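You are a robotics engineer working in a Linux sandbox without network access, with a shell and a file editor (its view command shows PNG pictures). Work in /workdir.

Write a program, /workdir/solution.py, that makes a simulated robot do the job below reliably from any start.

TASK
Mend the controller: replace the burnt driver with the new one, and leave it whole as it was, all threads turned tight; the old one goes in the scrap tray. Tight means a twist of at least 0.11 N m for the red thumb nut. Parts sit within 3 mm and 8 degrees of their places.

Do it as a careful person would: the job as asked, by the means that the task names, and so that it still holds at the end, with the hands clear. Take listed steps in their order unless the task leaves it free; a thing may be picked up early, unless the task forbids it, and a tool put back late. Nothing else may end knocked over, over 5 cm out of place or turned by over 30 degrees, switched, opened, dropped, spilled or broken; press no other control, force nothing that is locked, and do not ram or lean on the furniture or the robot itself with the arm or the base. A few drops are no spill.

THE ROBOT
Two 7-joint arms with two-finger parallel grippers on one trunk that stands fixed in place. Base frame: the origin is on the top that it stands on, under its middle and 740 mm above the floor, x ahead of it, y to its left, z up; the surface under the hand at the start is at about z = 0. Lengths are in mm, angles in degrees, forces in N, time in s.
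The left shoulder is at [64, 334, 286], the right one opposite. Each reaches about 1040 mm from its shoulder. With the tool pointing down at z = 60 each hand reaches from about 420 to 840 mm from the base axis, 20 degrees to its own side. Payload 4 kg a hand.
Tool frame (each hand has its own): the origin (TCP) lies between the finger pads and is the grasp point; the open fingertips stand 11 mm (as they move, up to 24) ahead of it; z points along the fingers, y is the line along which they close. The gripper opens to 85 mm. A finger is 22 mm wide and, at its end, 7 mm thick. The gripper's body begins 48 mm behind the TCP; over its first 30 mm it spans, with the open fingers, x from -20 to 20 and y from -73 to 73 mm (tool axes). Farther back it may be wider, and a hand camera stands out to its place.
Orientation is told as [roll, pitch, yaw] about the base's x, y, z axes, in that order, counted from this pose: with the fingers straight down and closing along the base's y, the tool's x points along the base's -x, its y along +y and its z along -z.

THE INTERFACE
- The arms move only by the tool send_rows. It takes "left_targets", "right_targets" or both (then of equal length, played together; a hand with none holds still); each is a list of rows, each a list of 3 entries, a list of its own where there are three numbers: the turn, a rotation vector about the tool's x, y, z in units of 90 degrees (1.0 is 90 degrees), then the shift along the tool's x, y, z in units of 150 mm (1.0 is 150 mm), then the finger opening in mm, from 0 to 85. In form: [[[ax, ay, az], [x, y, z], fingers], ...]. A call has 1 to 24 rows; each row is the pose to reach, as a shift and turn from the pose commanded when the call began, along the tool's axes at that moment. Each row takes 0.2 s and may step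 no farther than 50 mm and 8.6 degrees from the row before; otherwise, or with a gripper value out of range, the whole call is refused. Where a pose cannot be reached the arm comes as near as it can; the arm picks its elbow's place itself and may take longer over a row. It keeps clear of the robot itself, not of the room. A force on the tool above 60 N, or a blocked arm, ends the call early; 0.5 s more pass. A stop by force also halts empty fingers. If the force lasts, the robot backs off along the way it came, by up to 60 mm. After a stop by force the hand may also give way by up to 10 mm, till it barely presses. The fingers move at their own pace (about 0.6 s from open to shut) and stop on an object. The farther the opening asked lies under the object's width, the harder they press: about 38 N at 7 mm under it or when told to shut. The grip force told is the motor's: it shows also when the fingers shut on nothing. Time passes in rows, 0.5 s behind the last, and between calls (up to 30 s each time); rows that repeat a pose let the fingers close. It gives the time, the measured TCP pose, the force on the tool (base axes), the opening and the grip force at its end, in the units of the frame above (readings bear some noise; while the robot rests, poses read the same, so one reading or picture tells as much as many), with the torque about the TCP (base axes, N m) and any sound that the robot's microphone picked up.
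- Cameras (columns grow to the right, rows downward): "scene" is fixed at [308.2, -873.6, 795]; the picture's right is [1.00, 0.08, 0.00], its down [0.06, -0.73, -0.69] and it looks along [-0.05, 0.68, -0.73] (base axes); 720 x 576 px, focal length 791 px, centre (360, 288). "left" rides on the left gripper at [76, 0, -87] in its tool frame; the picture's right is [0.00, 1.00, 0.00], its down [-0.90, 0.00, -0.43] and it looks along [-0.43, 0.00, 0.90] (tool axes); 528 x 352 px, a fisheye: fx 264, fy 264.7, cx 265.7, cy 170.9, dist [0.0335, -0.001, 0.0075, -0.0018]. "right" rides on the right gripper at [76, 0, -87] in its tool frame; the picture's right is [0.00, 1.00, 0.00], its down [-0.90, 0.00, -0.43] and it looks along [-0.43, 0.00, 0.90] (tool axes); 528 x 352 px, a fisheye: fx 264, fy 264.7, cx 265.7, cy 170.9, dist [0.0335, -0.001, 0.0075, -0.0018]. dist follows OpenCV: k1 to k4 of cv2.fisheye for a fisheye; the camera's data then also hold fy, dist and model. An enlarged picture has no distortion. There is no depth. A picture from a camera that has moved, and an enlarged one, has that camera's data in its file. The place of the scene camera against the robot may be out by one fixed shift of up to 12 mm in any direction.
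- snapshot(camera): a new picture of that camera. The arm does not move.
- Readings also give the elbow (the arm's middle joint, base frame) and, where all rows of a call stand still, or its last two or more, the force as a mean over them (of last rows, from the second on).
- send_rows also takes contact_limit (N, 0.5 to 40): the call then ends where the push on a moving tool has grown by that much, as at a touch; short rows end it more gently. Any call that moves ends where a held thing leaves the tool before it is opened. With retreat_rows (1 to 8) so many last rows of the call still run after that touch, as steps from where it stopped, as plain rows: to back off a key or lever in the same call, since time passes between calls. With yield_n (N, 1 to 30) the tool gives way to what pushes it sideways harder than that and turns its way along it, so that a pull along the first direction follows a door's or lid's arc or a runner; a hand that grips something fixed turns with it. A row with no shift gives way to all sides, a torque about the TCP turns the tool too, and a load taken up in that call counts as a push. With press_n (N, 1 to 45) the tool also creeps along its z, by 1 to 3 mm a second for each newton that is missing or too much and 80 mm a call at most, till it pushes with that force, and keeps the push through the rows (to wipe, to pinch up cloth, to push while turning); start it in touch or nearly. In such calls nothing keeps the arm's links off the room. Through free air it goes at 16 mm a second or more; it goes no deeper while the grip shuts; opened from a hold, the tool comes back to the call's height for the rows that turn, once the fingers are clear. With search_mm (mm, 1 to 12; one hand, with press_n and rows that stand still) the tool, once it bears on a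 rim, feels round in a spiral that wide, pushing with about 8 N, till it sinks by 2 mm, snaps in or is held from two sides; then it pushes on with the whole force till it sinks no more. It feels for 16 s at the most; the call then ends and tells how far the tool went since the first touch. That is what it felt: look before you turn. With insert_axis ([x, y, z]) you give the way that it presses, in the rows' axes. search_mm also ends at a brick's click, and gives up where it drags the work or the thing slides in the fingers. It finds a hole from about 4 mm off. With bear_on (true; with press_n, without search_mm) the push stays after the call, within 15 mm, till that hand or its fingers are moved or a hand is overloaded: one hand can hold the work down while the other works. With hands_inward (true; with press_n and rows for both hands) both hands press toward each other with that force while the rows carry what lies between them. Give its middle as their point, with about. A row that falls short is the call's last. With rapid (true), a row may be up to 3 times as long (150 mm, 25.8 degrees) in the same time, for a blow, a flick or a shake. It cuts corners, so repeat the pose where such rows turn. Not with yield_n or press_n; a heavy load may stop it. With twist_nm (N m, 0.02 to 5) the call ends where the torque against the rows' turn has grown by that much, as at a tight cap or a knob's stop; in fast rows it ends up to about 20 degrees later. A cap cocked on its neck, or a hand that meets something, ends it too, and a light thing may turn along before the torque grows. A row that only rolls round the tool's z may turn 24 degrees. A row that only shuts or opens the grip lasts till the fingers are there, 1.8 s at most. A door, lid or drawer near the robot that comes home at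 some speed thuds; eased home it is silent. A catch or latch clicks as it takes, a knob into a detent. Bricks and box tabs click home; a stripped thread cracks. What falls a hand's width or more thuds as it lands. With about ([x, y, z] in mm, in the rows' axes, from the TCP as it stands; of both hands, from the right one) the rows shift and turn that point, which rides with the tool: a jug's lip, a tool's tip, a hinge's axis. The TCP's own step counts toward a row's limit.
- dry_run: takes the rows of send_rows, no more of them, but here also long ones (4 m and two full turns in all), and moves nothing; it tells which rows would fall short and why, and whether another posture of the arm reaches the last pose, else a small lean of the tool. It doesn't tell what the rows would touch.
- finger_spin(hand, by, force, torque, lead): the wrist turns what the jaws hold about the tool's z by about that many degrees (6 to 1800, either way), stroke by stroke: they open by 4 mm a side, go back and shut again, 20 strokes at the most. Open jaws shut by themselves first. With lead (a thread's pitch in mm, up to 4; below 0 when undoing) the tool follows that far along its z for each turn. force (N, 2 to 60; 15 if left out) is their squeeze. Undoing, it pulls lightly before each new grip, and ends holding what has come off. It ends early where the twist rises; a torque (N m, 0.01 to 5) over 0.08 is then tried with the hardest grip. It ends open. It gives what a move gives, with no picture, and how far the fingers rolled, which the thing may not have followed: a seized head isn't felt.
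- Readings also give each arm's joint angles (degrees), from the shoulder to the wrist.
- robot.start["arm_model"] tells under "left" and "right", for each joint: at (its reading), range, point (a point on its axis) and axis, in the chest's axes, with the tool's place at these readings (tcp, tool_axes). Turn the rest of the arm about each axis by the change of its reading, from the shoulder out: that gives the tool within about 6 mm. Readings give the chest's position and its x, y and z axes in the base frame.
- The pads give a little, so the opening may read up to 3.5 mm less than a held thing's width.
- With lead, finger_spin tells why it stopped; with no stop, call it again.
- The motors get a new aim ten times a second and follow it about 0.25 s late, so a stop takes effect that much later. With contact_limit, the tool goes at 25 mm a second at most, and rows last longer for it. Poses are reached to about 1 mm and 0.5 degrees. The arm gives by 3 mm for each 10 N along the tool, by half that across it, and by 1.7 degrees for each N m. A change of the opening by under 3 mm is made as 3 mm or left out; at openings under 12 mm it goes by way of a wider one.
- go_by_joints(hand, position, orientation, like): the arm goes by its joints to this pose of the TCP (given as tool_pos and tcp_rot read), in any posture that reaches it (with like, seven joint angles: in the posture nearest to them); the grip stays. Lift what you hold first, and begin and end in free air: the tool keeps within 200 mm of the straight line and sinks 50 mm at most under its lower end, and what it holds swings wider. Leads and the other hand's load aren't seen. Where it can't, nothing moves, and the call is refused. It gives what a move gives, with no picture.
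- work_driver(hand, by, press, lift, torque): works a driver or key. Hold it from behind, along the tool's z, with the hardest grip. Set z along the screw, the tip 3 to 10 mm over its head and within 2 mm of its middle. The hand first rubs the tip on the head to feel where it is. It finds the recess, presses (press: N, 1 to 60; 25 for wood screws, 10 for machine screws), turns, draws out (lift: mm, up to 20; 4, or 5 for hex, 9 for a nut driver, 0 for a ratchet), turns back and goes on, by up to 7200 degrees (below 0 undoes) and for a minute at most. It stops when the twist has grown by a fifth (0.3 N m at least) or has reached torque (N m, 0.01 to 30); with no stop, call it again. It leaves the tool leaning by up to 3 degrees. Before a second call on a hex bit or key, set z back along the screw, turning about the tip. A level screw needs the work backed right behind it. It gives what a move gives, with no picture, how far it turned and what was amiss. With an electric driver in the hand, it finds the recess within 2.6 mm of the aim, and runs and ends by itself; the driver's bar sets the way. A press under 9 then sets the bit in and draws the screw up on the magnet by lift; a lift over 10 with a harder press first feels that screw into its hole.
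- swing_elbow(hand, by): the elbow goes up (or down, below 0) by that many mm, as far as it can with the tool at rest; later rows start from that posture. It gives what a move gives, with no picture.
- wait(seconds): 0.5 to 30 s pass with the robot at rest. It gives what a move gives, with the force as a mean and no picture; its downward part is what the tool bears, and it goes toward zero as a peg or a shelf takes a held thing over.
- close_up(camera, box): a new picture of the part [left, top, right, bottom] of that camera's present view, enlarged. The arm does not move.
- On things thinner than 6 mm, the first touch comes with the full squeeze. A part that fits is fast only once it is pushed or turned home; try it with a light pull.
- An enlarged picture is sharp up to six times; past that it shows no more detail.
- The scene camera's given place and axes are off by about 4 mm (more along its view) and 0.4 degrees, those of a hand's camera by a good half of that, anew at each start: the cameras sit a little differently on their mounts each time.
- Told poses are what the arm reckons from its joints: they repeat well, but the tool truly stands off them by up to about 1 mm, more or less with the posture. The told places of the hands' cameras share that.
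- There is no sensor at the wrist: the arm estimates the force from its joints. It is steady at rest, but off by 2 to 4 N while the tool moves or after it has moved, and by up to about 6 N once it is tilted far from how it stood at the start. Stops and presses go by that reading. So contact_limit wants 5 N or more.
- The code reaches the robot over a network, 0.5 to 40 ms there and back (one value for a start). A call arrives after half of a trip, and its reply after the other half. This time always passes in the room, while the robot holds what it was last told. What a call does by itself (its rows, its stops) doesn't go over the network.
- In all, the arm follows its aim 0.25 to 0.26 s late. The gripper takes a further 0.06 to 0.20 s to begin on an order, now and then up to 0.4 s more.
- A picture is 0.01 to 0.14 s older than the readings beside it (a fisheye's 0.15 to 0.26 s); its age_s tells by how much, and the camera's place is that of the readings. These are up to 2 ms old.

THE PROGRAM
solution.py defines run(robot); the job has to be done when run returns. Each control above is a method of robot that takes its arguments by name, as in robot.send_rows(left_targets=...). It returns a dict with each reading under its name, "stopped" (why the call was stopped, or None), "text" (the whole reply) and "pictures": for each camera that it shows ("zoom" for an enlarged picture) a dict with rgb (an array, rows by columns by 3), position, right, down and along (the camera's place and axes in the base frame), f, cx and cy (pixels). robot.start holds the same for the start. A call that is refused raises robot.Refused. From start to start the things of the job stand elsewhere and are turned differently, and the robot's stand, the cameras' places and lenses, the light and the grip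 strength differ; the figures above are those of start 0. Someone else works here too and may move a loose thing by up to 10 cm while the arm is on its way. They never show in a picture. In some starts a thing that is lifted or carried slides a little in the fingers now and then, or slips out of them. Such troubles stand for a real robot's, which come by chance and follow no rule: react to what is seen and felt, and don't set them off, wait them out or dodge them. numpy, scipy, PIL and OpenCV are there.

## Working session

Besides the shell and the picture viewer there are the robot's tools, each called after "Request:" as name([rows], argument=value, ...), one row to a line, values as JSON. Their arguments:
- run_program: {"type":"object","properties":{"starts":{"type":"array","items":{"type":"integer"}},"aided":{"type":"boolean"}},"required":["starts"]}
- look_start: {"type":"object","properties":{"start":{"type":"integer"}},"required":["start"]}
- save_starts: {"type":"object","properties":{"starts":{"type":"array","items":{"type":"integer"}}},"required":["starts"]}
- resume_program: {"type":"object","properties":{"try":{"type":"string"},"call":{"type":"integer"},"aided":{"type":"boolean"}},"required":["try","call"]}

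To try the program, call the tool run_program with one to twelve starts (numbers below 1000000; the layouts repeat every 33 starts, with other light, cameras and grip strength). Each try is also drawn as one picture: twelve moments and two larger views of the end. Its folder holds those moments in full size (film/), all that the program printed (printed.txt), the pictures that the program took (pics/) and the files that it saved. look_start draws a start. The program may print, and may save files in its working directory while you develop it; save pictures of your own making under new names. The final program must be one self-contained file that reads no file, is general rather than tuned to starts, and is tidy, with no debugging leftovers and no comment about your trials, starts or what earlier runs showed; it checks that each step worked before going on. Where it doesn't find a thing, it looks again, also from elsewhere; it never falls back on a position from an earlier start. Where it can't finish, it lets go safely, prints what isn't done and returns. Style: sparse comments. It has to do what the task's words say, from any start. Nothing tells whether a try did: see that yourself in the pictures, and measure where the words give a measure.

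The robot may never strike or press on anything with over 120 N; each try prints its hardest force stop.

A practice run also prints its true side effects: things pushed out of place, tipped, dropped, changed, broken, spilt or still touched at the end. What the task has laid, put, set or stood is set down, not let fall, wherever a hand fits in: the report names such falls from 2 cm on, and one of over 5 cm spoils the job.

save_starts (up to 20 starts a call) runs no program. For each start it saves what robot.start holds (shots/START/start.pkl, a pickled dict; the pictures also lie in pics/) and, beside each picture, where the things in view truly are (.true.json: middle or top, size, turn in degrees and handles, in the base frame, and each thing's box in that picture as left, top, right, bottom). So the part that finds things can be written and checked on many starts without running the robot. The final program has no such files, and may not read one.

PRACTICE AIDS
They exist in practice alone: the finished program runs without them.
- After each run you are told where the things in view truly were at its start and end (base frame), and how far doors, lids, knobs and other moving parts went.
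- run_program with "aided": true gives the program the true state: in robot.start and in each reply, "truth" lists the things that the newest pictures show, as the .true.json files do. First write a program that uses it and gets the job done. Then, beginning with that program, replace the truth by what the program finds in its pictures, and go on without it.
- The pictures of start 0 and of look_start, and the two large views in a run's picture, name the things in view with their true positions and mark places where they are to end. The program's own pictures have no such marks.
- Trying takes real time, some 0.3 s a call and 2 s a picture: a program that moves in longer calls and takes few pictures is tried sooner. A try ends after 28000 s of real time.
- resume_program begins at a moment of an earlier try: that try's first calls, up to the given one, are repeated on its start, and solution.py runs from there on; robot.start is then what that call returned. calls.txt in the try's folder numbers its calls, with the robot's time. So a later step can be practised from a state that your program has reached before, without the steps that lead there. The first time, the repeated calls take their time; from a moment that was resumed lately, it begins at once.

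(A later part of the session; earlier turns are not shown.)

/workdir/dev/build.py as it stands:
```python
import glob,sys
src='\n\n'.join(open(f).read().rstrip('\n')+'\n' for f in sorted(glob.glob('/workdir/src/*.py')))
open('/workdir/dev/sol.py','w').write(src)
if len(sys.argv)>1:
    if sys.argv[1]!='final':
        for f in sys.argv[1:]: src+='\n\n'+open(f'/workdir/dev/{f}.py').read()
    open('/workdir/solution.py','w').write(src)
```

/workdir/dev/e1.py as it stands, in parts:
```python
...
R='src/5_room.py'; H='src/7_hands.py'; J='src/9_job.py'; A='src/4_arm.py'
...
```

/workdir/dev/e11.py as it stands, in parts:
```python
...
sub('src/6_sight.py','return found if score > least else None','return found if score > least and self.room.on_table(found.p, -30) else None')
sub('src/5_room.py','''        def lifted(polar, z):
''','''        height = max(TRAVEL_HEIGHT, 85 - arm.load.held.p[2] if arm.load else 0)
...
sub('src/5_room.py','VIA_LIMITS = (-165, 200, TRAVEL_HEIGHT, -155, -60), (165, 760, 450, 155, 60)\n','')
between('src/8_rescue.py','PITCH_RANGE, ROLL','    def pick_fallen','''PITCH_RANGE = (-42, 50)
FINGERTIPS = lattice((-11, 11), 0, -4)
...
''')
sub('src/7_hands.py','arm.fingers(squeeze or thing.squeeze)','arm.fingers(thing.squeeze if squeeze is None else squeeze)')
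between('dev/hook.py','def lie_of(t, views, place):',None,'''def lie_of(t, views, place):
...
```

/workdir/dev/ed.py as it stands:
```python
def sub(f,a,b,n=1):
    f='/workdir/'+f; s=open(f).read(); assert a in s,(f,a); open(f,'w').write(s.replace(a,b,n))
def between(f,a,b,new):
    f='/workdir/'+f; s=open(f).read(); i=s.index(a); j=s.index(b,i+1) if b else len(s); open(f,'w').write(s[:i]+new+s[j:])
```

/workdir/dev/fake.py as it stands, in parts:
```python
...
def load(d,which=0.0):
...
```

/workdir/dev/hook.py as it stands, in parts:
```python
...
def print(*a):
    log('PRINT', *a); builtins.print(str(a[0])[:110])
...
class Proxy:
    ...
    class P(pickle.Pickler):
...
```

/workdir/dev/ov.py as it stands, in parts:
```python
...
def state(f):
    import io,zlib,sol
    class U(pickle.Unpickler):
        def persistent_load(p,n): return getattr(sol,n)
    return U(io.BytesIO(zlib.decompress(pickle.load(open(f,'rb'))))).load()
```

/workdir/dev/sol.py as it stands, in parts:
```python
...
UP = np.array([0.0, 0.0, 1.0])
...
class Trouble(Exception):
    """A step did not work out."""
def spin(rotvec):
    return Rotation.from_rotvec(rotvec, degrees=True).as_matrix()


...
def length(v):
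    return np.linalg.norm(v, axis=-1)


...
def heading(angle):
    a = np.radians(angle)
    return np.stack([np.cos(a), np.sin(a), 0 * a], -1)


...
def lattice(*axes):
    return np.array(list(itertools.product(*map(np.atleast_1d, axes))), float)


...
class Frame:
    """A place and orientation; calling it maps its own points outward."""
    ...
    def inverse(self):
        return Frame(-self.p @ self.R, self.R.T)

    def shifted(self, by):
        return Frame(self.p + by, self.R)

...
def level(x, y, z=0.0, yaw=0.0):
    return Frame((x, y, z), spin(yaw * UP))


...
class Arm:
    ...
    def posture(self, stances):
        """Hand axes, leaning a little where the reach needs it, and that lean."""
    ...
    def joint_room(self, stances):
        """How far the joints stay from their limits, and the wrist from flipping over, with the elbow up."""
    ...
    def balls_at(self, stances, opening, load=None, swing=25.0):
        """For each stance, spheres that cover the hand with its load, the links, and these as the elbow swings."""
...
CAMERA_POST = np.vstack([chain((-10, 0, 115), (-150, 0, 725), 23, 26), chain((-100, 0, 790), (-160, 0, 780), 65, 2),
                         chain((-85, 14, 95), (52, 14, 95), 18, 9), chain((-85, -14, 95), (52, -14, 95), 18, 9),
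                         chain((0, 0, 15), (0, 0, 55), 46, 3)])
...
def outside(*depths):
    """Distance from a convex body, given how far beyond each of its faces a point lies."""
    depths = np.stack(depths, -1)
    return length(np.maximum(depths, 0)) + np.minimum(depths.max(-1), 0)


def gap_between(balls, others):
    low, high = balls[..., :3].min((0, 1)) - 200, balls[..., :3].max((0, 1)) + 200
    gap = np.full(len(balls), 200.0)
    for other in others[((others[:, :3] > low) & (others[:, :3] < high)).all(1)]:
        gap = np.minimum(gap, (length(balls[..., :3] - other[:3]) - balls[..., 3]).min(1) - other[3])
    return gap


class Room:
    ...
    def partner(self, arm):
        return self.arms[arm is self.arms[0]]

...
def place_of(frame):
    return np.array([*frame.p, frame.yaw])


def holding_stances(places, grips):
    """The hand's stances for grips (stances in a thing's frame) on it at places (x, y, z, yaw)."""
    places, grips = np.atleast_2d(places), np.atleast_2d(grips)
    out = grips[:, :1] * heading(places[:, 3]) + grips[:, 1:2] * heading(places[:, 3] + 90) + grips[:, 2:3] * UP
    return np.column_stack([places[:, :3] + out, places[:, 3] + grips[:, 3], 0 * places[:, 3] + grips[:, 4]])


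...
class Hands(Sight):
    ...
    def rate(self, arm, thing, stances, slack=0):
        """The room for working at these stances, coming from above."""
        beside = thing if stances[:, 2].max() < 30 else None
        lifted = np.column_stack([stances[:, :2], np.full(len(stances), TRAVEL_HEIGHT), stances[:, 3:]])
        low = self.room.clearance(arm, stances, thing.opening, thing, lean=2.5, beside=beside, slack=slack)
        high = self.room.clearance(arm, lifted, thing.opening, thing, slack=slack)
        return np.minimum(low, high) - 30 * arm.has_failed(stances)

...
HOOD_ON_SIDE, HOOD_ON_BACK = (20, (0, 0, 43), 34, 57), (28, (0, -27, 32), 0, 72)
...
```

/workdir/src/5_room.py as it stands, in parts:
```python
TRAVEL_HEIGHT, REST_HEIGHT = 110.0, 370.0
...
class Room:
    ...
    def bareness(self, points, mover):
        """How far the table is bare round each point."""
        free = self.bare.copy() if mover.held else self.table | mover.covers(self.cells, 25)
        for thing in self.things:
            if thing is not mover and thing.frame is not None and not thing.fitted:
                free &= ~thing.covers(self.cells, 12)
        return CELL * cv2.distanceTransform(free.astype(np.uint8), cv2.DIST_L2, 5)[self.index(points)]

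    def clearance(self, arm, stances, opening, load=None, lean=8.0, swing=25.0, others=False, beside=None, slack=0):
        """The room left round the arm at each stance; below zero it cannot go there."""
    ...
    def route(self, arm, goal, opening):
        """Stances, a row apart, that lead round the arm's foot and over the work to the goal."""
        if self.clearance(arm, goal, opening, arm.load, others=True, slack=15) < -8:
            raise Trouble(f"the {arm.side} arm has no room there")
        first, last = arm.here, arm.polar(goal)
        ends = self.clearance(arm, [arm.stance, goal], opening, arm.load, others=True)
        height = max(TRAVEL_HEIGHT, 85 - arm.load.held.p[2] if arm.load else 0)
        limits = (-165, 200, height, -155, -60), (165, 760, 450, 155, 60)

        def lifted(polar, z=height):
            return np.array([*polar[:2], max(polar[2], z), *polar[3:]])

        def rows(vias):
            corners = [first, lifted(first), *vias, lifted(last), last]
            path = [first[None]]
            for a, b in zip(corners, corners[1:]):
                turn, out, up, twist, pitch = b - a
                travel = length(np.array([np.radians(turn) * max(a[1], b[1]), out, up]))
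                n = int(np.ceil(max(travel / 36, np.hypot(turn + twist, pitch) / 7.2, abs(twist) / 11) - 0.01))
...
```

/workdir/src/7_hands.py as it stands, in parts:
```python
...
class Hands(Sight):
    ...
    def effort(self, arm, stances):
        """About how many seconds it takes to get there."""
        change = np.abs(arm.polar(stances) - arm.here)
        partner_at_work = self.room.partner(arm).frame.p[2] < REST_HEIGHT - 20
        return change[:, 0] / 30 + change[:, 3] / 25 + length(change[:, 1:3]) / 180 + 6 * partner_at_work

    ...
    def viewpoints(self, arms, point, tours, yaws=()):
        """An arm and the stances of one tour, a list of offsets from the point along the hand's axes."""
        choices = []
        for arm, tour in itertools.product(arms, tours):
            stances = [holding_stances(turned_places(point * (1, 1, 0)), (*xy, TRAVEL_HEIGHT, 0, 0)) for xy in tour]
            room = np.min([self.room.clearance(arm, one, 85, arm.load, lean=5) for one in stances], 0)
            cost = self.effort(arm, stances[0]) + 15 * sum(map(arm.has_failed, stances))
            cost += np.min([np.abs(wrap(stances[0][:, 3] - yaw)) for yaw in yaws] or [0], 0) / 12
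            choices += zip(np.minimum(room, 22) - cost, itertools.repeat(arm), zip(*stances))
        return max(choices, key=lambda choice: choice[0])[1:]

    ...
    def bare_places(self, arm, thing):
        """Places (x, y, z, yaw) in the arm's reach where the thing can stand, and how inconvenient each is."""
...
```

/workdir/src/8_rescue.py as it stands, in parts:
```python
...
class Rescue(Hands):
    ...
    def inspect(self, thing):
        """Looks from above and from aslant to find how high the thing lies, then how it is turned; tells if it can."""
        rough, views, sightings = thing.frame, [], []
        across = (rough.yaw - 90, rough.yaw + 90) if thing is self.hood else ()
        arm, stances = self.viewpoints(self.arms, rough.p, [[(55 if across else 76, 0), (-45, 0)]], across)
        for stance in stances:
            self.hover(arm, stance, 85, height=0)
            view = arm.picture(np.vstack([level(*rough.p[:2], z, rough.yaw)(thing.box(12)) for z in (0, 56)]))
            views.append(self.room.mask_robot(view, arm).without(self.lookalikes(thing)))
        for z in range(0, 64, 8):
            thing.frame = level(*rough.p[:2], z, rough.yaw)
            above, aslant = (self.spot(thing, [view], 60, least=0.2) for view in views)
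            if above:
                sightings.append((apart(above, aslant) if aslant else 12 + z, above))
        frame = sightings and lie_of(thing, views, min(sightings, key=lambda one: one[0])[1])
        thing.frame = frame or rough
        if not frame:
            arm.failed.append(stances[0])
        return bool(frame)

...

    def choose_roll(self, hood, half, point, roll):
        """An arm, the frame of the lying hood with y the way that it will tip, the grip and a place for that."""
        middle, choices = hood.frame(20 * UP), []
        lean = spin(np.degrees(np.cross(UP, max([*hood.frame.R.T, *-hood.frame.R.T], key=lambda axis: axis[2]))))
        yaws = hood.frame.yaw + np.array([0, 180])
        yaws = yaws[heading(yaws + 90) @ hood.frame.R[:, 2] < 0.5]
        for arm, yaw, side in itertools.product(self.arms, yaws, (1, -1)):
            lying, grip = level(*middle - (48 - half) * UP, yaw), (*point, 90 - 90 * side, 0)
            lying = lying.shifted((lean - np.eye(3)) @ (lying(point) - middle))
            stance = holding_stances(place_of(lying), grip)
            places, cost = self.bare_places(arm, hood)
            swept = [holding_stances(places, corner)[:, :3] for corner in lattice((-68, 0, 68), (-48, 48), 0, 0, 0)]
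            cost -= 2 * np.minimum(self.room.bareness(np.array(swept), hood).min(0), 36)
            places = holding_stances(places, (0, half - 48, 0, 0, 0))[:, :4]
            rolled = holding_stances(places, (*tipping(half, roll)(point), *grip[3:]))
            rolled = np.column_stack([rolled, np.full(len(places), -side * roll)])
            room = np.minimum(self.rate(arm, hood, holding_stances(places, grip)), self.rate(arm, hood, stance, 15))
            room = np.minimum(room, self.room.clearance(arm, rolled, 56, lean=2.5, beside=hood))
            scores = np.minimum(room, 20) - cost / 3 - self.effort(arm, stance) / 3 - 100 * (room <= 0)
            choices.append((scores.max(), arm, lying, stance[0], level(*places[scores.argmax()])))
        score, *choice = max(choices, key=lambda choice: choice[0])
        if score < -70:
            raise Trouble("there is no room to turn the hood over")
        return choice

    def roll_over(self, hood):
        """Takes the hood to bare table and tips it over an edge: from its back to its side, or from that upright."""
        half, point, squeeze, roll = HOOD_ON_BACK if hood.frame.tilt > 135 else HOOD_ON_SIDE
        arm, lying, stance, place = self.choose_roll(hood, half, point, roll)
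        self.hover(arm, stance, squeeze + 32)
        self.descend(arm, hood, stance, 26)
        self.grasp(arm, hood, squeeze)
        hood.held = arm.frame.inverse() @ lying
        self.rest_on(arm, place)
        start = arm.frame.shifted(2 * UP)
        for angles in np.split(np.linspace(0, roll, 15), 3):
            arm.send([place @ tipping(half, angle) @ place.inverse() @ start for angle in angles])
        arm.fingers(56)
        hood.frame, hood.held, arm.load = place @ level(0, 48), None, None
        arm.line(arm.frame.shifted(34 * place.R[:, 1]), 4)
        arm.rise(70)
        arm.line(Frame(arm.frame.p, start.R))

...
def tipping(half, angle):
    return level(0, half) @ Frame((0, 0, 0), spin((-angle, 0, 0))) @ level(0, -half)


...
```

```bash
cd /workdir; cat src/2_views.py
```

```text
TABLE_GREEN = 0.12


class View:
    """A picture, the camera that took it, and what of it the robot hides."""

    def __init__(self, picture, camera=None, cast=0.0):
        self.rgb = picture["rgb"]
        axes = np.array([picture[k] for k in ("right", "down", "along")], float).T
        self.camera = camera or Frame(picture["position"], axes)
        self.focal = np.array([picture["f"], picture.get("fy", picture["f"])], float)
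        self.centre = np.array([picture["cx"], picture["cy"]], float)
        self.fisheye = picture["dist"] if picture.get("model") == "fisheye" else None
        self.size = np.array(self.rgb.shape[1::-1])
        self.clear = np.ones(self.rgb.shape[:2], np.float32)
        self.cast, self.colours = cast, None

    def bent(self, angle):
        return angle * np.polyval([*self.fisheye[::-1], 1], angle ** 2)

    def pixels(self, local):
        across = length(local[..., :2]) + 1e-9
        if self.fisheye is None:
            scale = 1 / np.maximum(local[..., 2], 0.05 * across)
        else:
            scale = self.bent(np.minimum(np.arctan2(across, local[..., 2]), 1.6)) / across
        return self.centre + self.focal * local[..., :2] * scale[..., None]

    def project(self, points):
        return self.pixels(self.camera.inverse()(points))

    def at_height(self, pixel, z):
        flat = (np.asarray(pixel, float) - self.centre) / self.focal
        if self.fisheye is not None:
            angles = np.linspace(0, 1.5, 300)
            radius = length(flat) + 1e-9
            flat = flat * (np.tan(np.interp(radius, self.bent(angles), angles)) / radius)[..., None]
        ray = flat @ self.camera.R[:, :2].T + self.camera.R[:, 2]
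        return self.camera.p + ray * ((z - self.camera.p[2]) / np.minimum(ray[..., 2], -0.05))[..., None]

    def scale(self, point):
        """Pixels to a millimetre there."""
        local = self.camera.inverse()(point)
        return self.focal[0] / max(local[2] if self.fisheye is None else length(local), 1)

    def outline(self, points):
        return cv2.convexHull(self.project(points).astype(np.float32))[:, 0]

    def hide(self, points):
        if self.camera.inverse()(points)[:, 2].max() > 0:
            cv2.fillConvexPoly(self.clear, self.outline(points).astype(np.int32), 0)

    def without(self, bodies):
        view = copy.copy(self)
        view.clear = self.clear.copy()
        for body in bodies:
            view.hide(body)
        return view

    def colour(self, name):
        """How much each pixel, from 0 to 1, has that colour."""
        if self.colours is None:
            self.colours = colour_maps(self.rgb, self.clear, self.cast)
        return self.colours[name]

    def read(self, name, points):
        return sample(self.colour(name), self.project(points))

    def balance(self):
        """Learns the camera's green cast from the table, the greenest of the wide surfaces, if that is in view."""
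        casts = self.colour("greenish") + self.cast - TABLE_GREEN
        casts = casts[(self.clear > 0) & (self.colour("light") > -0.5) & (casts < 0.09)]
        if len(casts) > 0.1 * self.clear.size:
            cast = float(np.median(casts[casts > np.percentile(casts, 91) - 0.035]))
            if cast > self.cast - 0.045:
                self.cast, self.colours = cast, None


def colour_maps(rgb, clear, cast):
    smooth = cv2.GaussianBlur(rgb.astype(np.float32), (0, 0), 0.8)
    r, g, b = np.moveaxis(np.log(smooth + 10) - np.float32((0, cast, 0)), -1, 0)
    light = smooth.max(-1)
    light = light / np.percentile(light[clear > 0] if clear.any() else light, 70)
    greenish = cv2.GaussianBlur(g - np.maximum((r + b) / 2, r - 0.19), (0, 0), 1.0)
    maps = {
        "red": ramp(r - np.maximum(g, b), 0.25, 0.55) * ramp(g - b, 0.5, 0.35),
        "purple": ramp(np.minimum(r, b) - g, 0.04, 0.2) * ramp(b - g, 0.1, 0.3) * ramp(b - r, -0.2, -0.05),
        "yellow": ramp(np.minimum(r, g) - b, 0.22, 0.42) * ramp(r - g, -0.15, -0.05) * ramp(light, 0.35, 0.6),
        "blue": ramp(b - r, 0.25, 0.55) * ramp(g - r, 0.0, 0.15),
        "green": ramp(g - np.maximum(r, b), 0.2, 0.4),
        "table": ramp(greenish, 0.06, 0.1) * ramp(greenish, 0.32, 0.24) * ramp(light, 0.25, 0.4),
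        "light": np.log(light + 0.1),
        "greenish": greenish,
    }
    plain = 1 - np.maximum.reduce([maps[k] for k in ("red", "purple", "yellow", "blue", "green", "table")])
    maps["plain"] = plain
    maps["pale"] = plain * ramp(light, 0.6, 0.85)
    maps["dark"] = plain * ramp(light, 0.8, 0.55) * clear
    maps["shade"], maps["any"] = -maps["light"], 2 * maps["light"]
    return {name: image.astype(np.float32) for name, image in maps.items()}


def sample(image, pixels):
    grid = (pixels - 0.5).astype(np.float32).reshape(len(pixels), -1, 2)
    return cv2.remap(image, grid[..., 0], grid[..., 1], cv2.INTER_LINEAR).reshape(pixels.shape[:-1])


def blobs(view, colour, z):
    """Patches of a colour, as their place at height z and their area in mm2."""
    mask = (view.colour(colour) > 0.5).astype(np.uint8)
    gap = 2 * int(max(view.scale(view.at_height(view.size / 2, z)), 1)) + 1
    mask = cv2.morphologyEx(mask, cv2.MORPH_CLOSE, np.ones((gap, gap), np.uint8))
    _, _, stats, middles = cv2.connectedComponentsWithStats(mask)
    found = []
    for count, middle in zip(stats[1:, cv2.CC_STAT_AREA], middles[1:]):
        if count >= 10:
            place = view.at_height(middle + 0.5, z)
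            found.append((place, count / view.scale(place) ** 2))
    return found


def floor_grid(centre, span, step, z=0.0):
    ticks = np.arange(-round(span / step), round(span / step) + 1) * step
    x, y = np.meshgrid(centre[0] + ticks, centre[1] + ticks, indexing="ij")
    return np.stack([x, y, np.full(x.shape, z)], -1)


def votes(views, colour, points):
    """+1 where the points show the colour, -1 where they show another, 0 where unseen."""
    total = seen = 0
    for view in views:
        pixels = view.project(points)
        clear = sample(view.clear, pixels)
        total = total + clear * (2 * sample(view.colour(colour), pixels) - 1)
        seen = seen + clear
    return total / np.maximum(seen, 1)


def sweep(views, pattern, centre, span, step, yaws):
    """Tries a pattern of coloured points at every place and yaw; gives the best with its score."""
    pad = int(max(length(points[:, :2]).max() for points, _, _ in pattern) / step) + 2
    n = 2 * round(span / step) + 1
    layers = {}
    for points, colour, _ in pattern:
        for z in set(points[:, 2]):
            if (colour, z) not in layers:
                grid = floor_grid(centre, (n // 2 + pad) * step, step, centre[2] + z)
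                layers[colour, z] = votes(views, colour, grid)
    whole = sum(abs(weight) for _, _, weight in pattern)
    best = (None, -2.0)
    for yaw in yaws:
        score = np.zeros((n, n), np.float32)
        turn = spin(yaw * UP).T / step
        for points, colour, weight in pattern:
            cells = np.rint(points @ turn).astype(int) + pad
            part = sum(layers[colour, z][i:i + n, j:j + n] for (i, j, _), z in zip(cells, points[:, 2]))
            score += part * (weight / len(points) / whole)
        i, j = np.unravel_index(cv2.GaussianBlur(score, (0, 0), 0.7).argmax(), score.shape)
        if score[i, j] > best[1]:
            place = centre + step * np.array([i - n // 2, j - n // 2, 0])
            best = (level(*place, yaw), float(score[i, j]))
    return best


def match(views, pattern, centre, span, yaws, step=5):
    rough, _ = sweep(views, pattern, np.asarray(centre, float), span, step, yaws)
    return sweep(views, pattern, rough.p, 2 * step, 1.5, rough.yaw + np.arange(-6, 6.1, 1))


def is_outside(hull, pixels):
    normals = (np.roll(hull, -1, 0) - hull)[:, ::-1] * (1, -1)
    return (pixels @ normals.T > (hull * normals).sum(1)).any(1)


def edge_probes(view, parts, frame):
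    """Points along the outlines of convex parts: place in the part, pixel, outward normal, part."""
    found = []
    corners = [view.project(frame(points)) for points, _ in parts]
    rings = [cv2.convexHull(pixels.astype(np.float32), returnPoints=False)[:, 0] for pixels in corners]
    for k, (points, colour) in enumerate(parts):
        if colour is None:
            continue
        starts, ends = rings[k], np.roll(rings[k], -1)
        counts = np.clip(length(corners[k][ends] - corners[k][starts]) / 7, 1, 24).astype(int)
        shares = np.concatenate([np.arange(1, n + 1) / (n + 1) for n in counts])
        edges = np.repeat(points[ends] - points[starts], counts, 0)
        local = np.repeat(points[starts], counts, 0) + edges * shares[:, None]
        pixel = view.project(frame(local))
        along = view.project(frame(local + edges * 0.01)) - pixel
        normal = along[:, ::-1] * (1, -1) / (length(along)[:, None] + 1e-12)
        shown = np.ones(len(local), bool)
        for m, (_, other) in enumerate(parts):
            if m < k or m > k and other == colour:
                shown &= is_outside(corners[m][rings[m]], pixel + normal)
        found.append((local[shown], pixel[shown], normal[shown], np.full(shown.sum(), k)))
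    return [np.concatenate(column) for column in zip(*found)]


def edge_offsets(view, colour, pixel, normal, reach):
    """How far out along each normal the colour ends; NaN where it shows no end, and whether in view."""
    steps = np.arange(-np.ceil(reach) - 2, np.ceil(reach) + 2.1, 0.5)
    line = pixel[:, None] + normal[:, None] * steps[:, None]
    values = sample(view.colour(colour), line)
    clear = sample(view.clear, line) > 0.99
    fall = (values[:, :-8] - values[:, 8:]) * (clear[:, :-8] & clear[:, 8:])
    fall = np.abs(fall) if colour == "any" else fall
    steps = steps[4:-4]
    peak = (np.minimum(fall, 0.6 + 0.2 * fall) * (1 - 0.3 * np.abs(steps) / steps[-1])).argmax(1)
    near = np.maximum(fall, 0) ** 3 * (np.abs(steps - steps[peak, None]) <= 2.5)
    offset = (near * steps).sum(1) / (near.sum(1) + 1e-12)
    return np.where(fall.max(1) > 0.25, offset, np.nan), clear[:, len(clear[0]) // 2]


def fit(view, parts, guess, freedom, reaches=(4, 2.5, 1.5, 0.8, 0.6)):
    """Pulls a model's outlines onto the picture's edges; gives its frame and the share of them that agree.

    Parts are convex, listed from front to back. Freedom is how far the guess may be
    off along and about the base's axes; reaches are the search ranges, round by round.
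    """
    frame, moved, share = guess, np.zeros(6), 0.0
    freedom = np.asarray(freedom, float)
    if freedom.ndim == 1:
        freedom = np.diag(freedom)
    scale = view.scale(guess.p)
    for reach in reaches:
        reach = max(reach * scale, 2.0)
        local, pixel, normal, index = edge_probes(view, parts, frame)
        offset, seen = np.zeros(len(local)), np.zeros(len(local), bool)
        for k in set(index):
            own = index == k
            offset[own], seen[own] = edge_offsets(view, parts[k][1], pixel[own], normal[own], reach)
        good = seen & np.isfinite(offset)
        if good.sum() < 8:
            return frame, 0.0
        world, pixel, normal, offset = frame(local[good]), pixel[good], normal[good], offset[good]
        slope = np.stack([((view.project(world + 0.01 * e) - pixel) * normal).sum(1) * 100 for e in np.eye(3)], 1)
        slope = np.hstack([slope, np.radians(np.cross(world - frame.p, slope))]) @ freedom
        noise, step = max(0.4 * scale, 1.5), np.zeros(6)
        for width in (1.0, 0.6, 0.4, 0.3):
            weight = 1 / (1 + ((offset - slope @ step) / (width * reach)) ** 2) ** 2 / noise ** 2
            step = np.linalg.solve((slope.T * weight) @ slope + np.eye(6), (slope.T * weight) @ offset - moved)
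        moved += step
        change = freedom @ step
        frame = Frame(frame.p + change[:3], spin(change[3:]) @ frame.R)
        agree = np.abs(offset - slope @ step) < max(0.6 * scale, 1.3)
        share = agree.sum() / max(seen.sum(), 0.3 * len(seen))
    return frame, float(share)


def best_fit(view, thing, guesses, *options, enough=0.93):
    """Fits a thing from one guess after another; gives the best frame and its share."""
    best = (None, 0.0)
    for guess in guesses:
        result = fit(view, thing.parts_in(view, guess), guess, *options)
        best = max(best, result, key=lambda one: one[1])
        if best[1] > enough:
            break
    return best


def round_about(frame, distance):
    return [frame] + [frame.shifted(distance * heading(angle)) for angle in range(0, 360, 60)]
```

```bash
cd /workdir/dev; cat > t66.py <<'EOF'
from t61 import *
def terms(r,arm,st,opening,load,lean,slack,beside=None):
    st=np.atleast_2d(st); hand,links,whole=arm.balls_at(st,opening,load,25.); p=r.partner(arm); P,Rr=whole[...,:3],whole[...,3]
    x,y,z=np.moveaxis(r.leaflet.inverse()(P),-1,0); slant=np.maximum.reduce([(-96-y+.53*z)/1.132,(y-100+.19*z)/1.018,z-268])
    d=dict(lean=(lean+slack-arm.posture(st)[1])*8,joint=2*arm.joint_room(st),fixed=gap_between(hand,r.fixed),post=gap_between(links,CAMERA_POST),foot=gap_between(whole,p.foot)-15+slack,wall=((r.walls[1]-P@r.walls[0].T).min(-1)-Rr).min(1)-10,leaf=(outside(np.abs(x)-210,slant)-Rr).min(1)-10)
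    return {k:int(v[0]) for k,v in d.items() if v[0]<20}
if __name__=='__main__':
  for run,n,c,yaw in (('047_start28',108,(134,43,20),-16),('047_start37',300,(127,32,33),-176),('047_start44',120,(68,-235,20),-20)):
    fs=sorted(glob.glob(f'/workdir/runs/{run}/state_*.pkl'),key=lambda f:int(f.split('_')[-1][:-4])); j=state(fs[-1]); h=j.hood; r=j.room
    h.frame=level(*c,yaw)@Frame((0,0,0),spin((180,0,0)))@Frame((0,0,-20)); half,point,sq,roll=HOOD_ON_BACK
    print(run)
    for arm,y,side in itertools.product(j.arms,(yaw,yaw+180),(1,-1)):
        lying=level(*np.array(c)-(48-half)*UP,y); grip=(*point,90-90*side,0); st=holding_stances(place_of(lying),grip); hi=st.copy(); hi[:,2]=110
        print(' ',arm.side,y,side,j.rate(arm,h,st,15),terms(r,arm,st,78,h,2.5,15),terms(r,arm,hi,78,h,8,15),'|',terms(r,arm,st,32,None,2.5,15))
EOF
python3 t66.py; grep -n "TRUE" ../runs/047_start44/log.txt | grep "H " | tail -3 | cut -c1-200
```

```text
047_start28
  left -16 1 [-18.98] {'fixed': 2} {'fixed': -18} | {'fixed': 13}
  left -16 -1 [-18.98] {'fixed': 2} {'fixed': -18} | {'fixed': 17}
  left 164 1 [-2.16] {'leaf': -2} {} | {}
  left 164 -1 [-2.16] {'leaf': -2} {} | {}
  right -16 1 [-18.98] {'fixed': 2} {'fixed': -18} | {'fixed': 13}
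  right -16 -1 [-18.98] {'fixed': 2} {'fixed': -18} | {'fixed': 17}
  right 164 1 [-2.16] {'leaf': -2} {} | {}
  right 164 -1 [-2.16] {'leaf': -2} {} | {}
047_start37
  left -176 1 [-4.1] {'fixed': 12} {'fixed': -4} | {}
  left -176 -1 [-4.1] {'fixed': 12} {'fixed': -4} | {}
  left 4 1 [-20.12] {'fixed': -1} {'fixed': -20} | {'fixed': 16}
  left 4 -1 [-20.12] {'fixed': -1} {'fixed': -20} | {}
  right -176 1 [-4.1] {'fixed': 12} {'fixed': -4} | {}
  right -176 -1 [-4.1] {'fixed': 12} {'fixed': -4} | {}
  right 4 1 [-20.12] {'fixed': -1} {'fixed': -20} | {'fixed': 16}
  right 4 -1 [-20.12] {'fixed': -1} {'fixed': -20} | {}
047_start44
  left -20 1 [-43.76] {'fixed': -43, 'foot': -43} {'fixed': -42, 'foot': -42} | {'fixed': -42, 'foot': -42}
  left -20 -1 [-43.76] {'fixed': -43, 'foot': -43} {'fixed': -42, 'foot': -42} | {'fixed': -42, 'foot': -42}
  left 160 1 [-2.03] {'fixed': -2, 'foot': -2} {'fixed': 0, 'foot': 0} | {'fixed': 4, 'foot': 4}
  left 160 -1 [-2.03] {'fixed': -2, 'foot': -2} {'fixed': 0, 'foot': 0} | {'fixed': 4, 'foot': 4}
  right -20 1 [-89.35] {'lean': -89, 'fixed': -23} {'lean': 12, 'fixed': -25} | {'lean': -89, 'fixed': -8}
  right -20 -1 [-89.35] {'lean': -89, 'fixed': -23} {'lean': 12, 'fixed': -25} | {'lean': -89, 'fixed': -8}
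  right 160 1 [-17.04] {'lean': -17, 'fixed': 19} {'fixed': 11} | {'lean': -17}
  right 160 -1 [-17.04] {'lean': -17, 'fixed': 19} {'fixed': 11} | {'lean': -17}
132:#90 tNone put_aside/scene_view snapshot scene TRUE C 101 -138 33 y-20 t0 | H 101 -138 36 y-20 t0 | D 306 -275 11 y-89 t0 | N 258 -163 7 y148 t0 | N 154 -157 80 y107 t1 | T 366 -371 14 y-54 t0 | L 
143:#98 tNone measure/picture close_up left TRUE C 101 -138 33 y-20 t0 | H 101 -138 36 y-20 t0 | D 306 -275 11 y-89 t0 | N 258 -163 7 y148 t0 | N 240 -73 7 y121 t0 | T 366 -371 14 y-54 t0 | L 521 -66 
149:#102 tNone measure_held/picture close_up left TRUE C 101 -138 33 y-20 t0 | H 100 -138 36 y-20 t0 | D 306 -275 11 y-89 t0 | N 258 -163 7 y148 t0 | N 240 -73 7 y121 t0 | T 366 -371 14 y-54 t0 | L 52
```

```bash
cd /workdir; ls runs/047_start44/v | tr '\n' ' ' | cut -c400-1500; grep -n "match FALLEN" runs/047_start44/log.txt | head -22 | cut -c1-100; python3 dev/ov.py 4 450 047:44:011 047:44:012 047:44:013 047:44:014
```

```text
1_wide.pkl 0127_wide.pkl 0134_wide.pkl 0137_wide.pkl 0142_cal.pkl 0146_wide.pkl 0147_wide.pkl 0148_scene.pkl 0150_wide.pkl 0151_scene.pkl 0155_wide.pkl 0157_wide.pkl 0161_wide.pkl 0163_wide.pkl 0166_wide.pkl 0168_wide.pkl 0173_wide.pkl 0175_wide.pkl 0176_wide.pkl 0177_scene.pkl 0179_wide.pkl 0180_scene.pkl 0184_wide.pkl 0187_wide.pkl 0189_wide.pkl 0191_wide.pkl 0194_wide.pkl 0196_wide.pkl 0198_wide.pkl 0200_wide.pkl 0201_wide.pkl 0202_scene.pkl 0203_wide.pkl 0204_scene.pkl 0206_wide.pkl 0208_wide.pkl 0211_insphood.pkl 0213_insphood.pkl 0214_wide.pkl 0215_scene.pkl 0217_wide.pkl 0220_wide.pkl 0223_wide.pkl 0225_wide.pkl 0243_wide.pkl 0244_scene.pkl 0250_wide.pkl 0252_wide.pkl 0254_wide.pkl 0256_wide.pkl 0258_wide.pkl 0260_wide.pkl 0263_wide.pkl 0265_wide.pkl 0266_wide.pkl 0267_scene.pkl 0271_wide.pkl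 0272_scene.pkl 0277_wide.pkl 0279_wide.pkl 0283_wide.pkl 0285_wide.pkl 0287_wide.pkl 0289_wide.pkl 0291_wide.pkl 0293_wide.pkl 0294_wide.pkl 0295_scene.pkl 0296_wide.pkl 0297_scene.pkl 0299_wide.pkl 0301_wide.pkl 0303_wide.pkl 0305_wide.pkl 0307_wide.pkl 0309_wide.pkl 0311_wide.pkl 0313_wi
162:   match FALLEN_HOOD_PATTERN 39.1 -222.5 0.0 y-19.2 t0.0 0.74
166:   match FALLEN_HOOD_PATTERN 35.1 -235.5 0.0 y-31.2 t0.0 0.31
169:   match FALLEN_HOOD_PATTERN 10.6 -19.5 0.0 y11.8 t0.0 0.30
172:   match FALLEN_HOOD_PATTERN 10.6 -21.0 0.0 y10.8 t0.0 0.33
175:   match FALLEN_HOOD_PATTERN 327.1 -437.5 0.0 y-45.2 t0.0 0.37
178:   match FALLEN_HOOD_PATTERN -200.9 -249.0 0.0 y39.8 t0.0 0.57
185:   match FALLEN_HOOD_PATTERN -319.4 135.5 0.0 y-73.2 t0.0 0.48
193:   match FALLEN_HOOD_PATTERN -210.9 -227.5 0.0 y50.8 t0.0 0.62
197:   match FALLEN_HOOD_PATTERN -285.9 75.5 0.0 y37.8 t0.0 0.37
211:   match FALLEN_HOOD_PATTERN 40.6 -222.5 0.0 y-20.2 t0.0 0.73
216:   match FALLEN_HOOD_PATTERN 65.6 -259.0 0.0 y44.8 t0.0 0.28
221:   match FALLEN_HOOD_PATTERN 99.1 -141.0 0.0 y-12.2 t0.0 0.40
224:   match FALLEN_HOOD_PATTERN 91.6 -130.0 0.0 y-34.2 t0.0 0.43
229:   match FALLEN_HOOD_PATTERN 106.6 -141.5 0.0 y-40.2 t0.0 0.33
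232:   match FALLEN_HOOD_PATTERN 60.1 173.0 0.0 y-29.2 t0.0 0.31
236:   match FALLEN_HOOD_PATTERN 320.6 -449.5 0.0 y-48.2 t0.0 0.43
239:   match FALLEN_HOOD_PATTERN 87.6 -734.5 0.0 y-50.2 t0.0 0.41
245:   match FALLEN_HOOD_PATTERN 107.1 -715.5 0.0 y-55.2 t0.0 0.41
251:   match FALLEN_HOOD_PATTERN 40.6 -222.5 0.0 y-20.2 t0.0 0.72
256:   match FALLEN_HOOD_PATTERN 65.6 9.5 0.0 y-21.2 t0.0 0.34
261:   match FALLEN_HOOD_PATTERN 19.1 2.0 0.0 y63.8 t0.0 0.32
265:   match FALLEN_HOOD_PATTERN 310.6 -434.5 0.0 y-48.2 t0.0 0.41
```

View /workdir/pics/m.jpg

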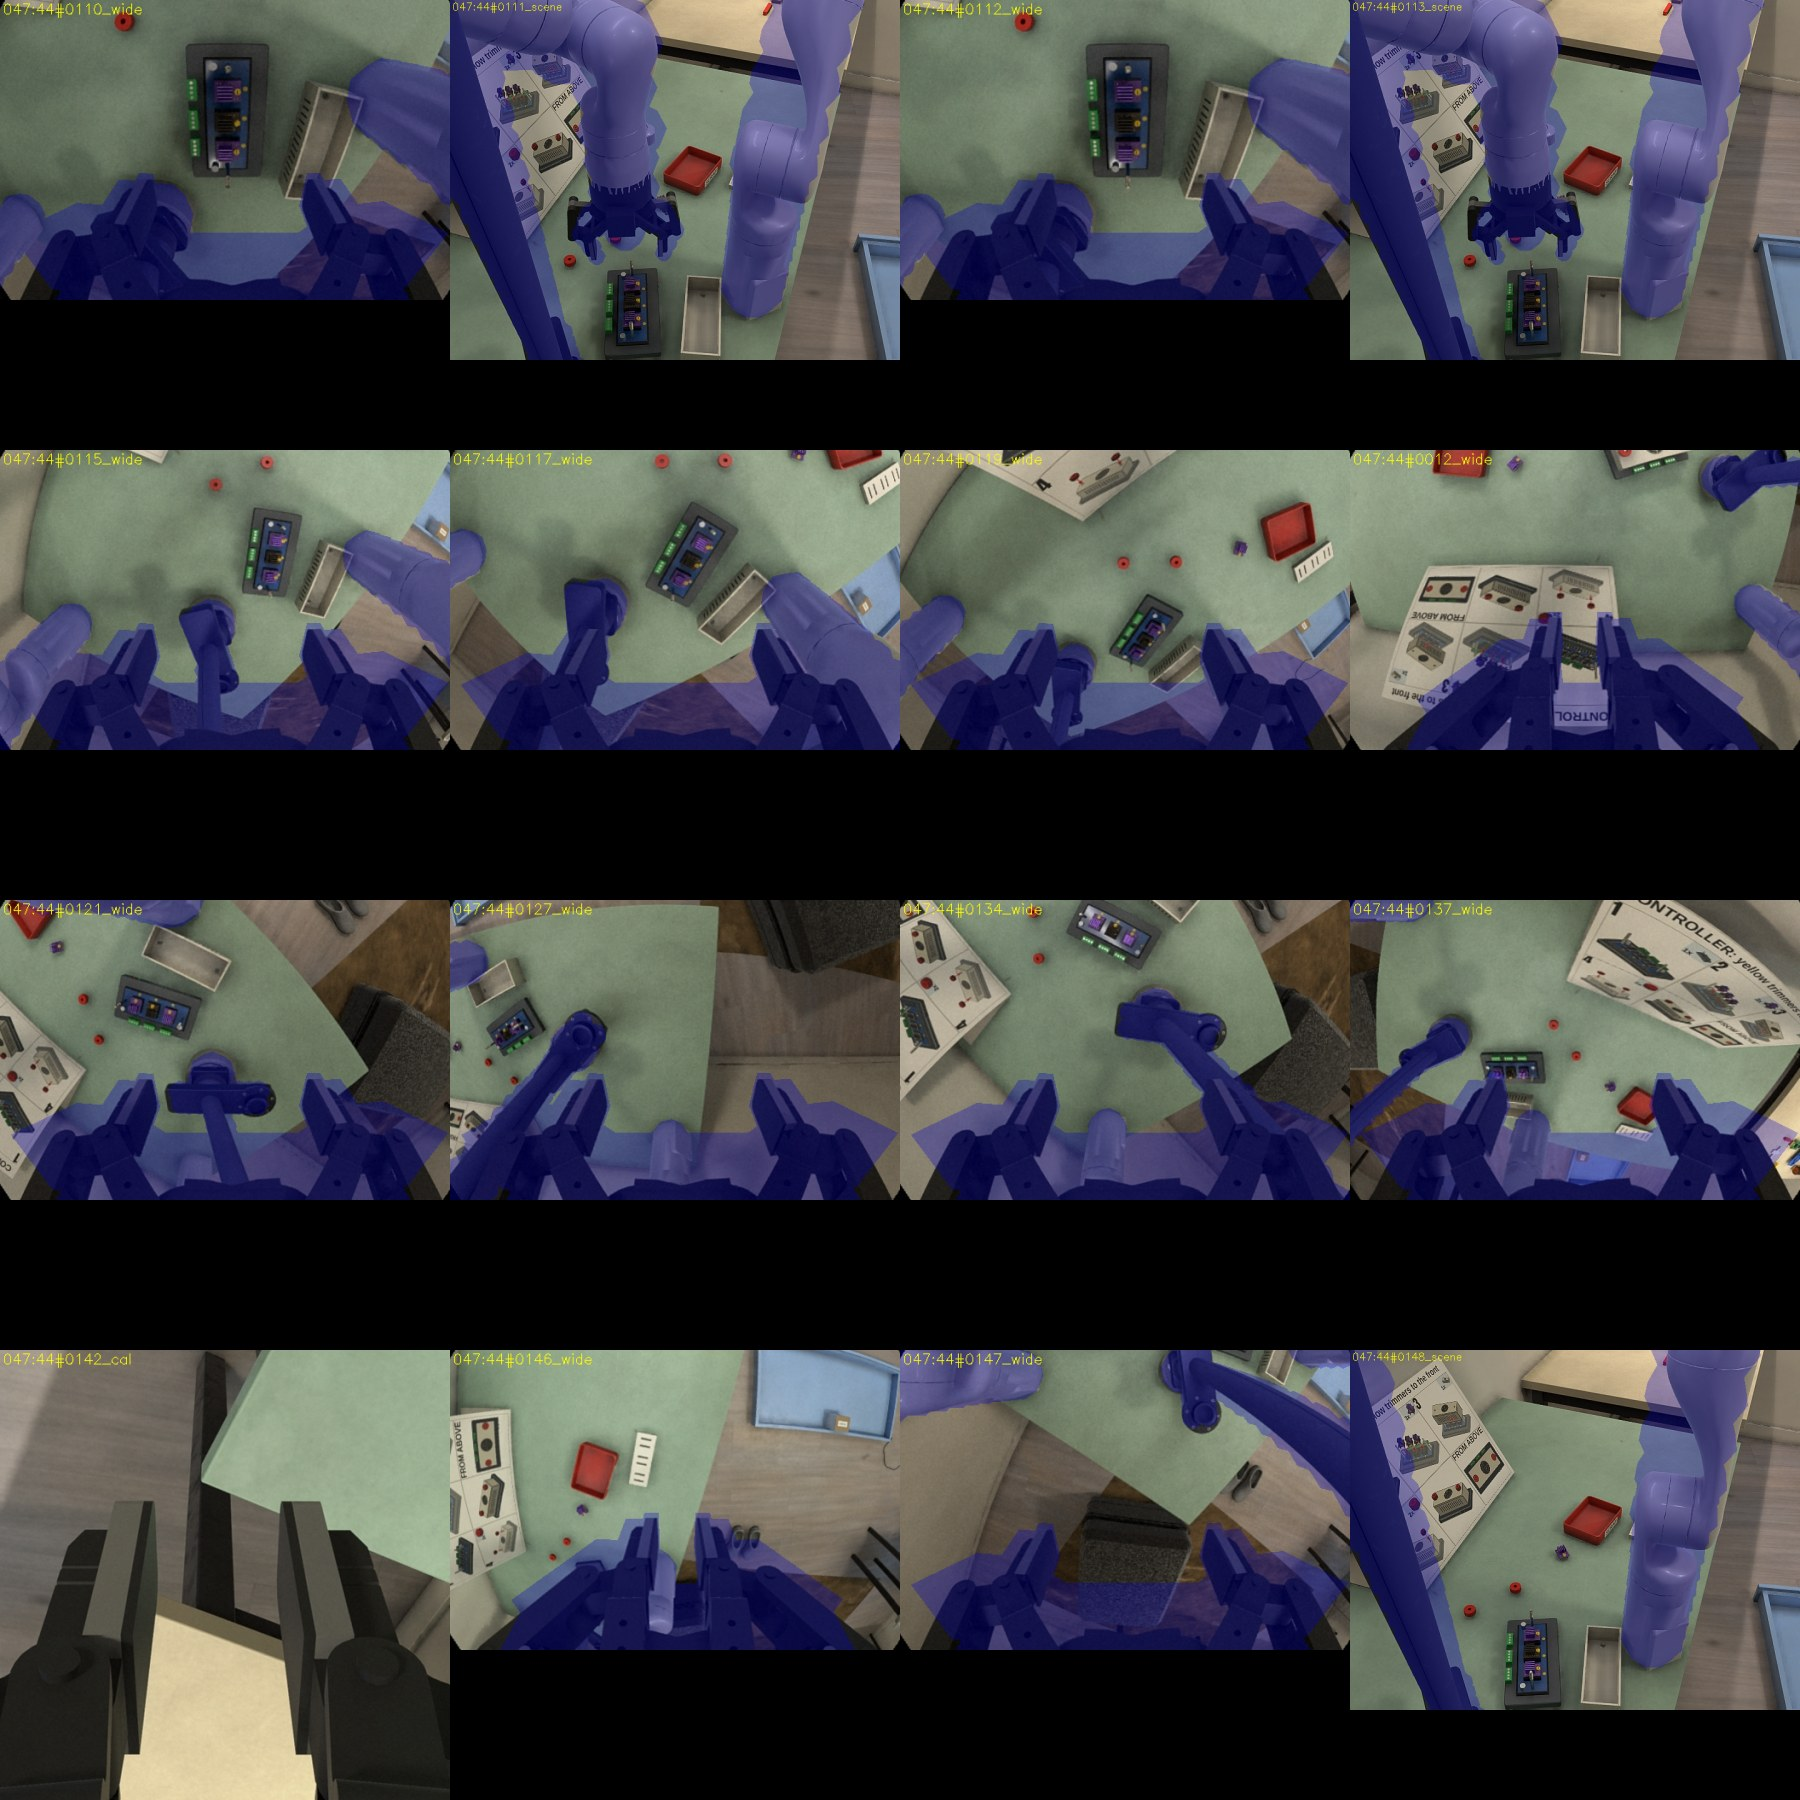

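```bash
cd /workdir; cat > /tmp/e.py <<'EOF'
import sys; sys.path.insert(0,'dev')
from ed import *
sub('src/7_hands.py','''            cost = self.effort(arm, stances[0]) + 15 * sum(map(arm.has_failed, stances))
''','''            cost = self.effort(arm, stances[0]) + 15 * sum(map(arm.has_failed, stances)) + 30 * (room < 0)
            cost += length(np.subtract(tour[0], (65, 0))) / 8
''')
sub('src/8_rescue.py','''        arm, stances = self.viewpoints(self.arms, rough.p, [[(55 if across else 76, 0), (-45, 0)]], across)
''','''        tours = [[(55 if across else 76, y), (-45, y)] for y in (0, -70, 70)] + [[(-10, 0), (-100, 0)]]
        arm, stances = self.viewpoints(self.arms, rough.p, tours, across)
''')
between('src/8_rescue.py','''    def choose_roll(self''','''    def roll_over(self''','''    def choose_roll(self, hood, half, point, roll):
        """An arm, the frame of the lying hood with y the way that it will tip, the grip and a place for that."""
        middle, choices = hood.frame(20 * UP), []
        lean = spin(np.degrees(np.cross(UP, max([*hood.frame.R.T, *-hood.frame.R.T], key=lambda axis: axis[2]))))
        yaws = hood.frame.yaw + np.array([0, 180])
        yaws = yaws[heading(yaws + 90) @ hood.frame.R[:, 2] < 0.5]
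        for arm, yaw, side in itertools.product(self.arms, yaws, (1, -1)):
            lying = level(*middle - (48 - half) * UP, yaw)
            grips = lattice((0, -12, 12, -24, 24), *point[1:], 90 - 90 * side, 0)
            there = self.rate(arm, hood, holding_stances(place_of(lying), grips), 15) + 6
            best = (np.minimum(there, 12) - np.abs(grips[:, 0]) / 5).argmax()
            grip = grips[best]
            lying = lying.shifted((lean - np.eye(3)) @ (lying(grip[:3]) - middle))
            stance = holding_stances(place_of(lying), grip)
            places, cost = self.bare_places(arm, hood)
            swept = [holding_stances(places, corner)[:, :3] for corner in lattice((-68, 0, 68), (-48, 48), 0, 0, 0)]
            cost -= 2 * np.minimum(self.room.bareness(np.array(swept), hood).min(0), 36)
            places = holding_stances(places, (0, half - 48, 0, 0, 0))[:, :4]
            rolled = holding_stances(places, (*tipping(half, roll)(grip[:3]), *grip[3:]))
            rolled = np.column_stack([rolled, np.full(len(places), -side * roll)])
            room = self.rate(arm, hood, holding_stances(places, grip))
            room = np.minimum(room, self.room.clearance(arm, rolled, 56, lean=2.5, beside=hood))
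            scores = np.minimum(room, 20) + min(there[best], 20) - (cost + self.effort(arm, stance) + abs(grip[0])) / 3
            scores -= 150 * (np.minimum(room, there[best]) <= 0)
            choices.append((scores.max(), arm, lying, stance[0], level(*places[scores.argmax()])))
        score, *choice = max(choices, key=lambda choice: choice[0])
        if score < -70:
            raise Trouble("there is no room to turn the hood over")
        return choice

''')
sub('src/5_room.py','''        ends = self.clearance(arm, [arm.stance, goal], opening, arm.load, others=True)
        height = max(TRAVEL_HEIGHT, 85 - arm.load.held.p[2] if arm.load else 0)
''','''        height = max(TRAVEL_HEIGHT, 85 - arm.load.held.p[2] if arm.load else 0)
        ends = [np.r_[end[:2], max(end[2], z), end[3:]] for z in (0, height) for end in (arm.stance, goal)]
        ends = self.clearance(arm, ends, opening, arm.load, others=True)
        ends = np.minimum(ends[:2], np.maximum(ends[2:], -6))
''')
EOF
python3 /tmp/e.py; cat dev/ed.py; sed -n '/def choose_roll/,/def retrieve/p' src/8_rescue.py | grep -n "def "; python3 dev/build.py hook hooddrops; cat dev/res.py; grep -n "PRINT drop" -A6 runs/047_start44/log.txt | cut -c1-100
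```

```text
def sub(f,a,b,n=1):
    f='/workdir/'+f; s=open(f).read(); assert a in s,(f,a); open(f,'w').write(s.replace(a,b,n))
def between(f,a,b,new):
    f='/workdir/'+f; s=open(f).read(); i=s.index(a); j=s.index(b,i+1) if b else len(s); open(f,'w').write(s[:i]+new+s[j:])
1:    def choose_roll(self, hood, half, point, roll):
31:    def roll_over(self, hood):
49:    def retrieve(self, thing):
RESUME=('037_start101',117,5,6)
_iw = Arm.is_wound
Arm.is_wound = lambda a: bool(a.load) and _iw(a)
154:PRINT drop True
155-#106 t264.0 drop/fingers l1  p 99.7 -158.9 129.6 r 0.3 0.1 147.0 F 1.4 0.5 0.3 Tz 0.06 o85.2 g0.
156-#107 t265.1 attempt/drop l3  p 99.7 -158.9 129.6 r 0.3 0.1 147.0 F 1.5 0.6 0.3 Tz 0.07 o85.2 g0.
157-#108 t265.8 drop/rise l1  p 99.9 -159.1 160.1 r 0.4 0.1 147.0 F 1.0 0.7 0.4 Tz 0.0 o85.2 g0.2 q 
158-#109 t266.7 attempt/drop l2  p 101.4 -137.9 159.6 r 0.3 0.0 160.0 F 1.8 -0.7 0.4 Tz -0.09 o85.2 
159-===== drop
160-#110 tNone hand_view/picture snapshot left TRUE 
--
208:PRINT drop: the hood is nowhere to be seen
209-#147 tNone hand_view/picture snapshot left TRUE 
210-#148 tNone locate/scene_view snapshot scene TRUE 
211-   match FALLEN_HOOD_PATTERN 40.6 -222.5 0.0 y-20.2 t0.0 0.73
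212-#149 t337.4 travel/follow r6  p 400.5 -736.8 388.5 r -0.1 -0.3 138.3 F -1.6 -0.5 0.3 Tz 0.03 o22
213-   NOROUTE left -107.4 131.4 369.8 -189.4 0.0 -> 93.7 -208.3 110.0 15.0 0.0 40.5 -15.2 40.5 -15.
214-#150 tNone hand_view/picture snapshot left TRUE 
--
248:PRINT drop: the hood is nowhere to be seen
249-#176 tNone hand_view/picture snapshot right TRUE 
250-#177 tNone locate/scene_view snapshot scene TRUE 
251-   match FALLEN_HOOD_PATTERN 40.6 -222.5 0.0 y-20.2 t0.0 0.72
252-#178 t377.5 travel/follow r13  p 402.2 -735.8 390.0 r -0.1 -0.2 91.4 F -1.9 0.0 0.0 Tz 0.05 o22.
253-   NOROUTE left -242.9 155.2 369.3 88.9 -0.1 -> -12.5 -236.8 110.0 195.0 0.0 36.0 -16.5 36.0 -16
254-#179 tNone hand_view/picture snapshot left TRUE 
--
284:PRINT drop: the hood is nowhere to be seen
285-#201 tNone hand_view/picture snapshot left TRUE 
286-#202 tNone locate/scene_view snapshot scene TRUE 
287-   match FALLEN_HOOD_PATTERN 36.1 -230.0 0.0 y-28.2 t0.0 0.75
288-   NOROUTE left 256.2 -77.0 328.5 -255.1 0.1 -> 91.1 -230.0 110.0 0.0 0.0 59.4 -32.1 59.4 -32.1
289-#203 tNone hand_view/picture snapshot left TRUE 
290-#204 tNone locate/scene_view snapshot scene TRUE 
--
369:PRINT drop: the hood is nowhere to be seen
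370-#266 tNone hand_view/picture snapshot right TRUE 
371-#267 tNone locate/scene_view snapshot scene TRUE 
372-   match FALLEN_HOOD_PATTERN 43.6 -219.5 0.0 y-25.2 t0.0 0.63
373-#268 t520.1 travel/follow r13  p 519.7 -341.8 360.9 r -0.2 0.1 -173.7 F -1.1 -0.6 0.6 Tz -0.08 o
374-#269 t523.3 travel/follow r13  p 398.1 -736.0 389.8 r -0.2 0.2 137.2 F -1.0 -1.4 0.5 Tz -0.12 o8
375-#270 t525.3 travel/raise_elbow r0 {'by': 250} p 398.6 -735.6 390.5 r -0.1 0.1 137.3 F 0.1 -1.1 0
--
409:PRINT drop: the hood is nowhere to be seen
410-#294 tNone hand_view/picture snapshot left TRUE 
411-#295 tNone locate/scene_view snapshot scene TRUE 
412-   match FALLEN_HOOD_PATTERN 35.6 -220.5 0.0 y-19.2 t0.0 0.69
413-   NOROUTE left 391.8 -49.5 263.8 -99.9 -0.0 -> 88.7 -206.3 110.0 15.0 0.0 29.0 -12.4 29.0 -12.4
414-#296 tNone hand_view/picture snapshot left TRUE 
415-#297 tNone locate/scene_view snapshot scene TRUE 
--
440:PRINT drop: the hood is nowhere to be seen
441-#314 t577.6 travel/follow l8  p 179.5 2.0 390.1 r 0.1 0.3 133.0 F 0.8 -0.5 -0.7 Tz 0.1 o85.2 g0.
442-PRINT Not done: drop; drop; drop; end
```

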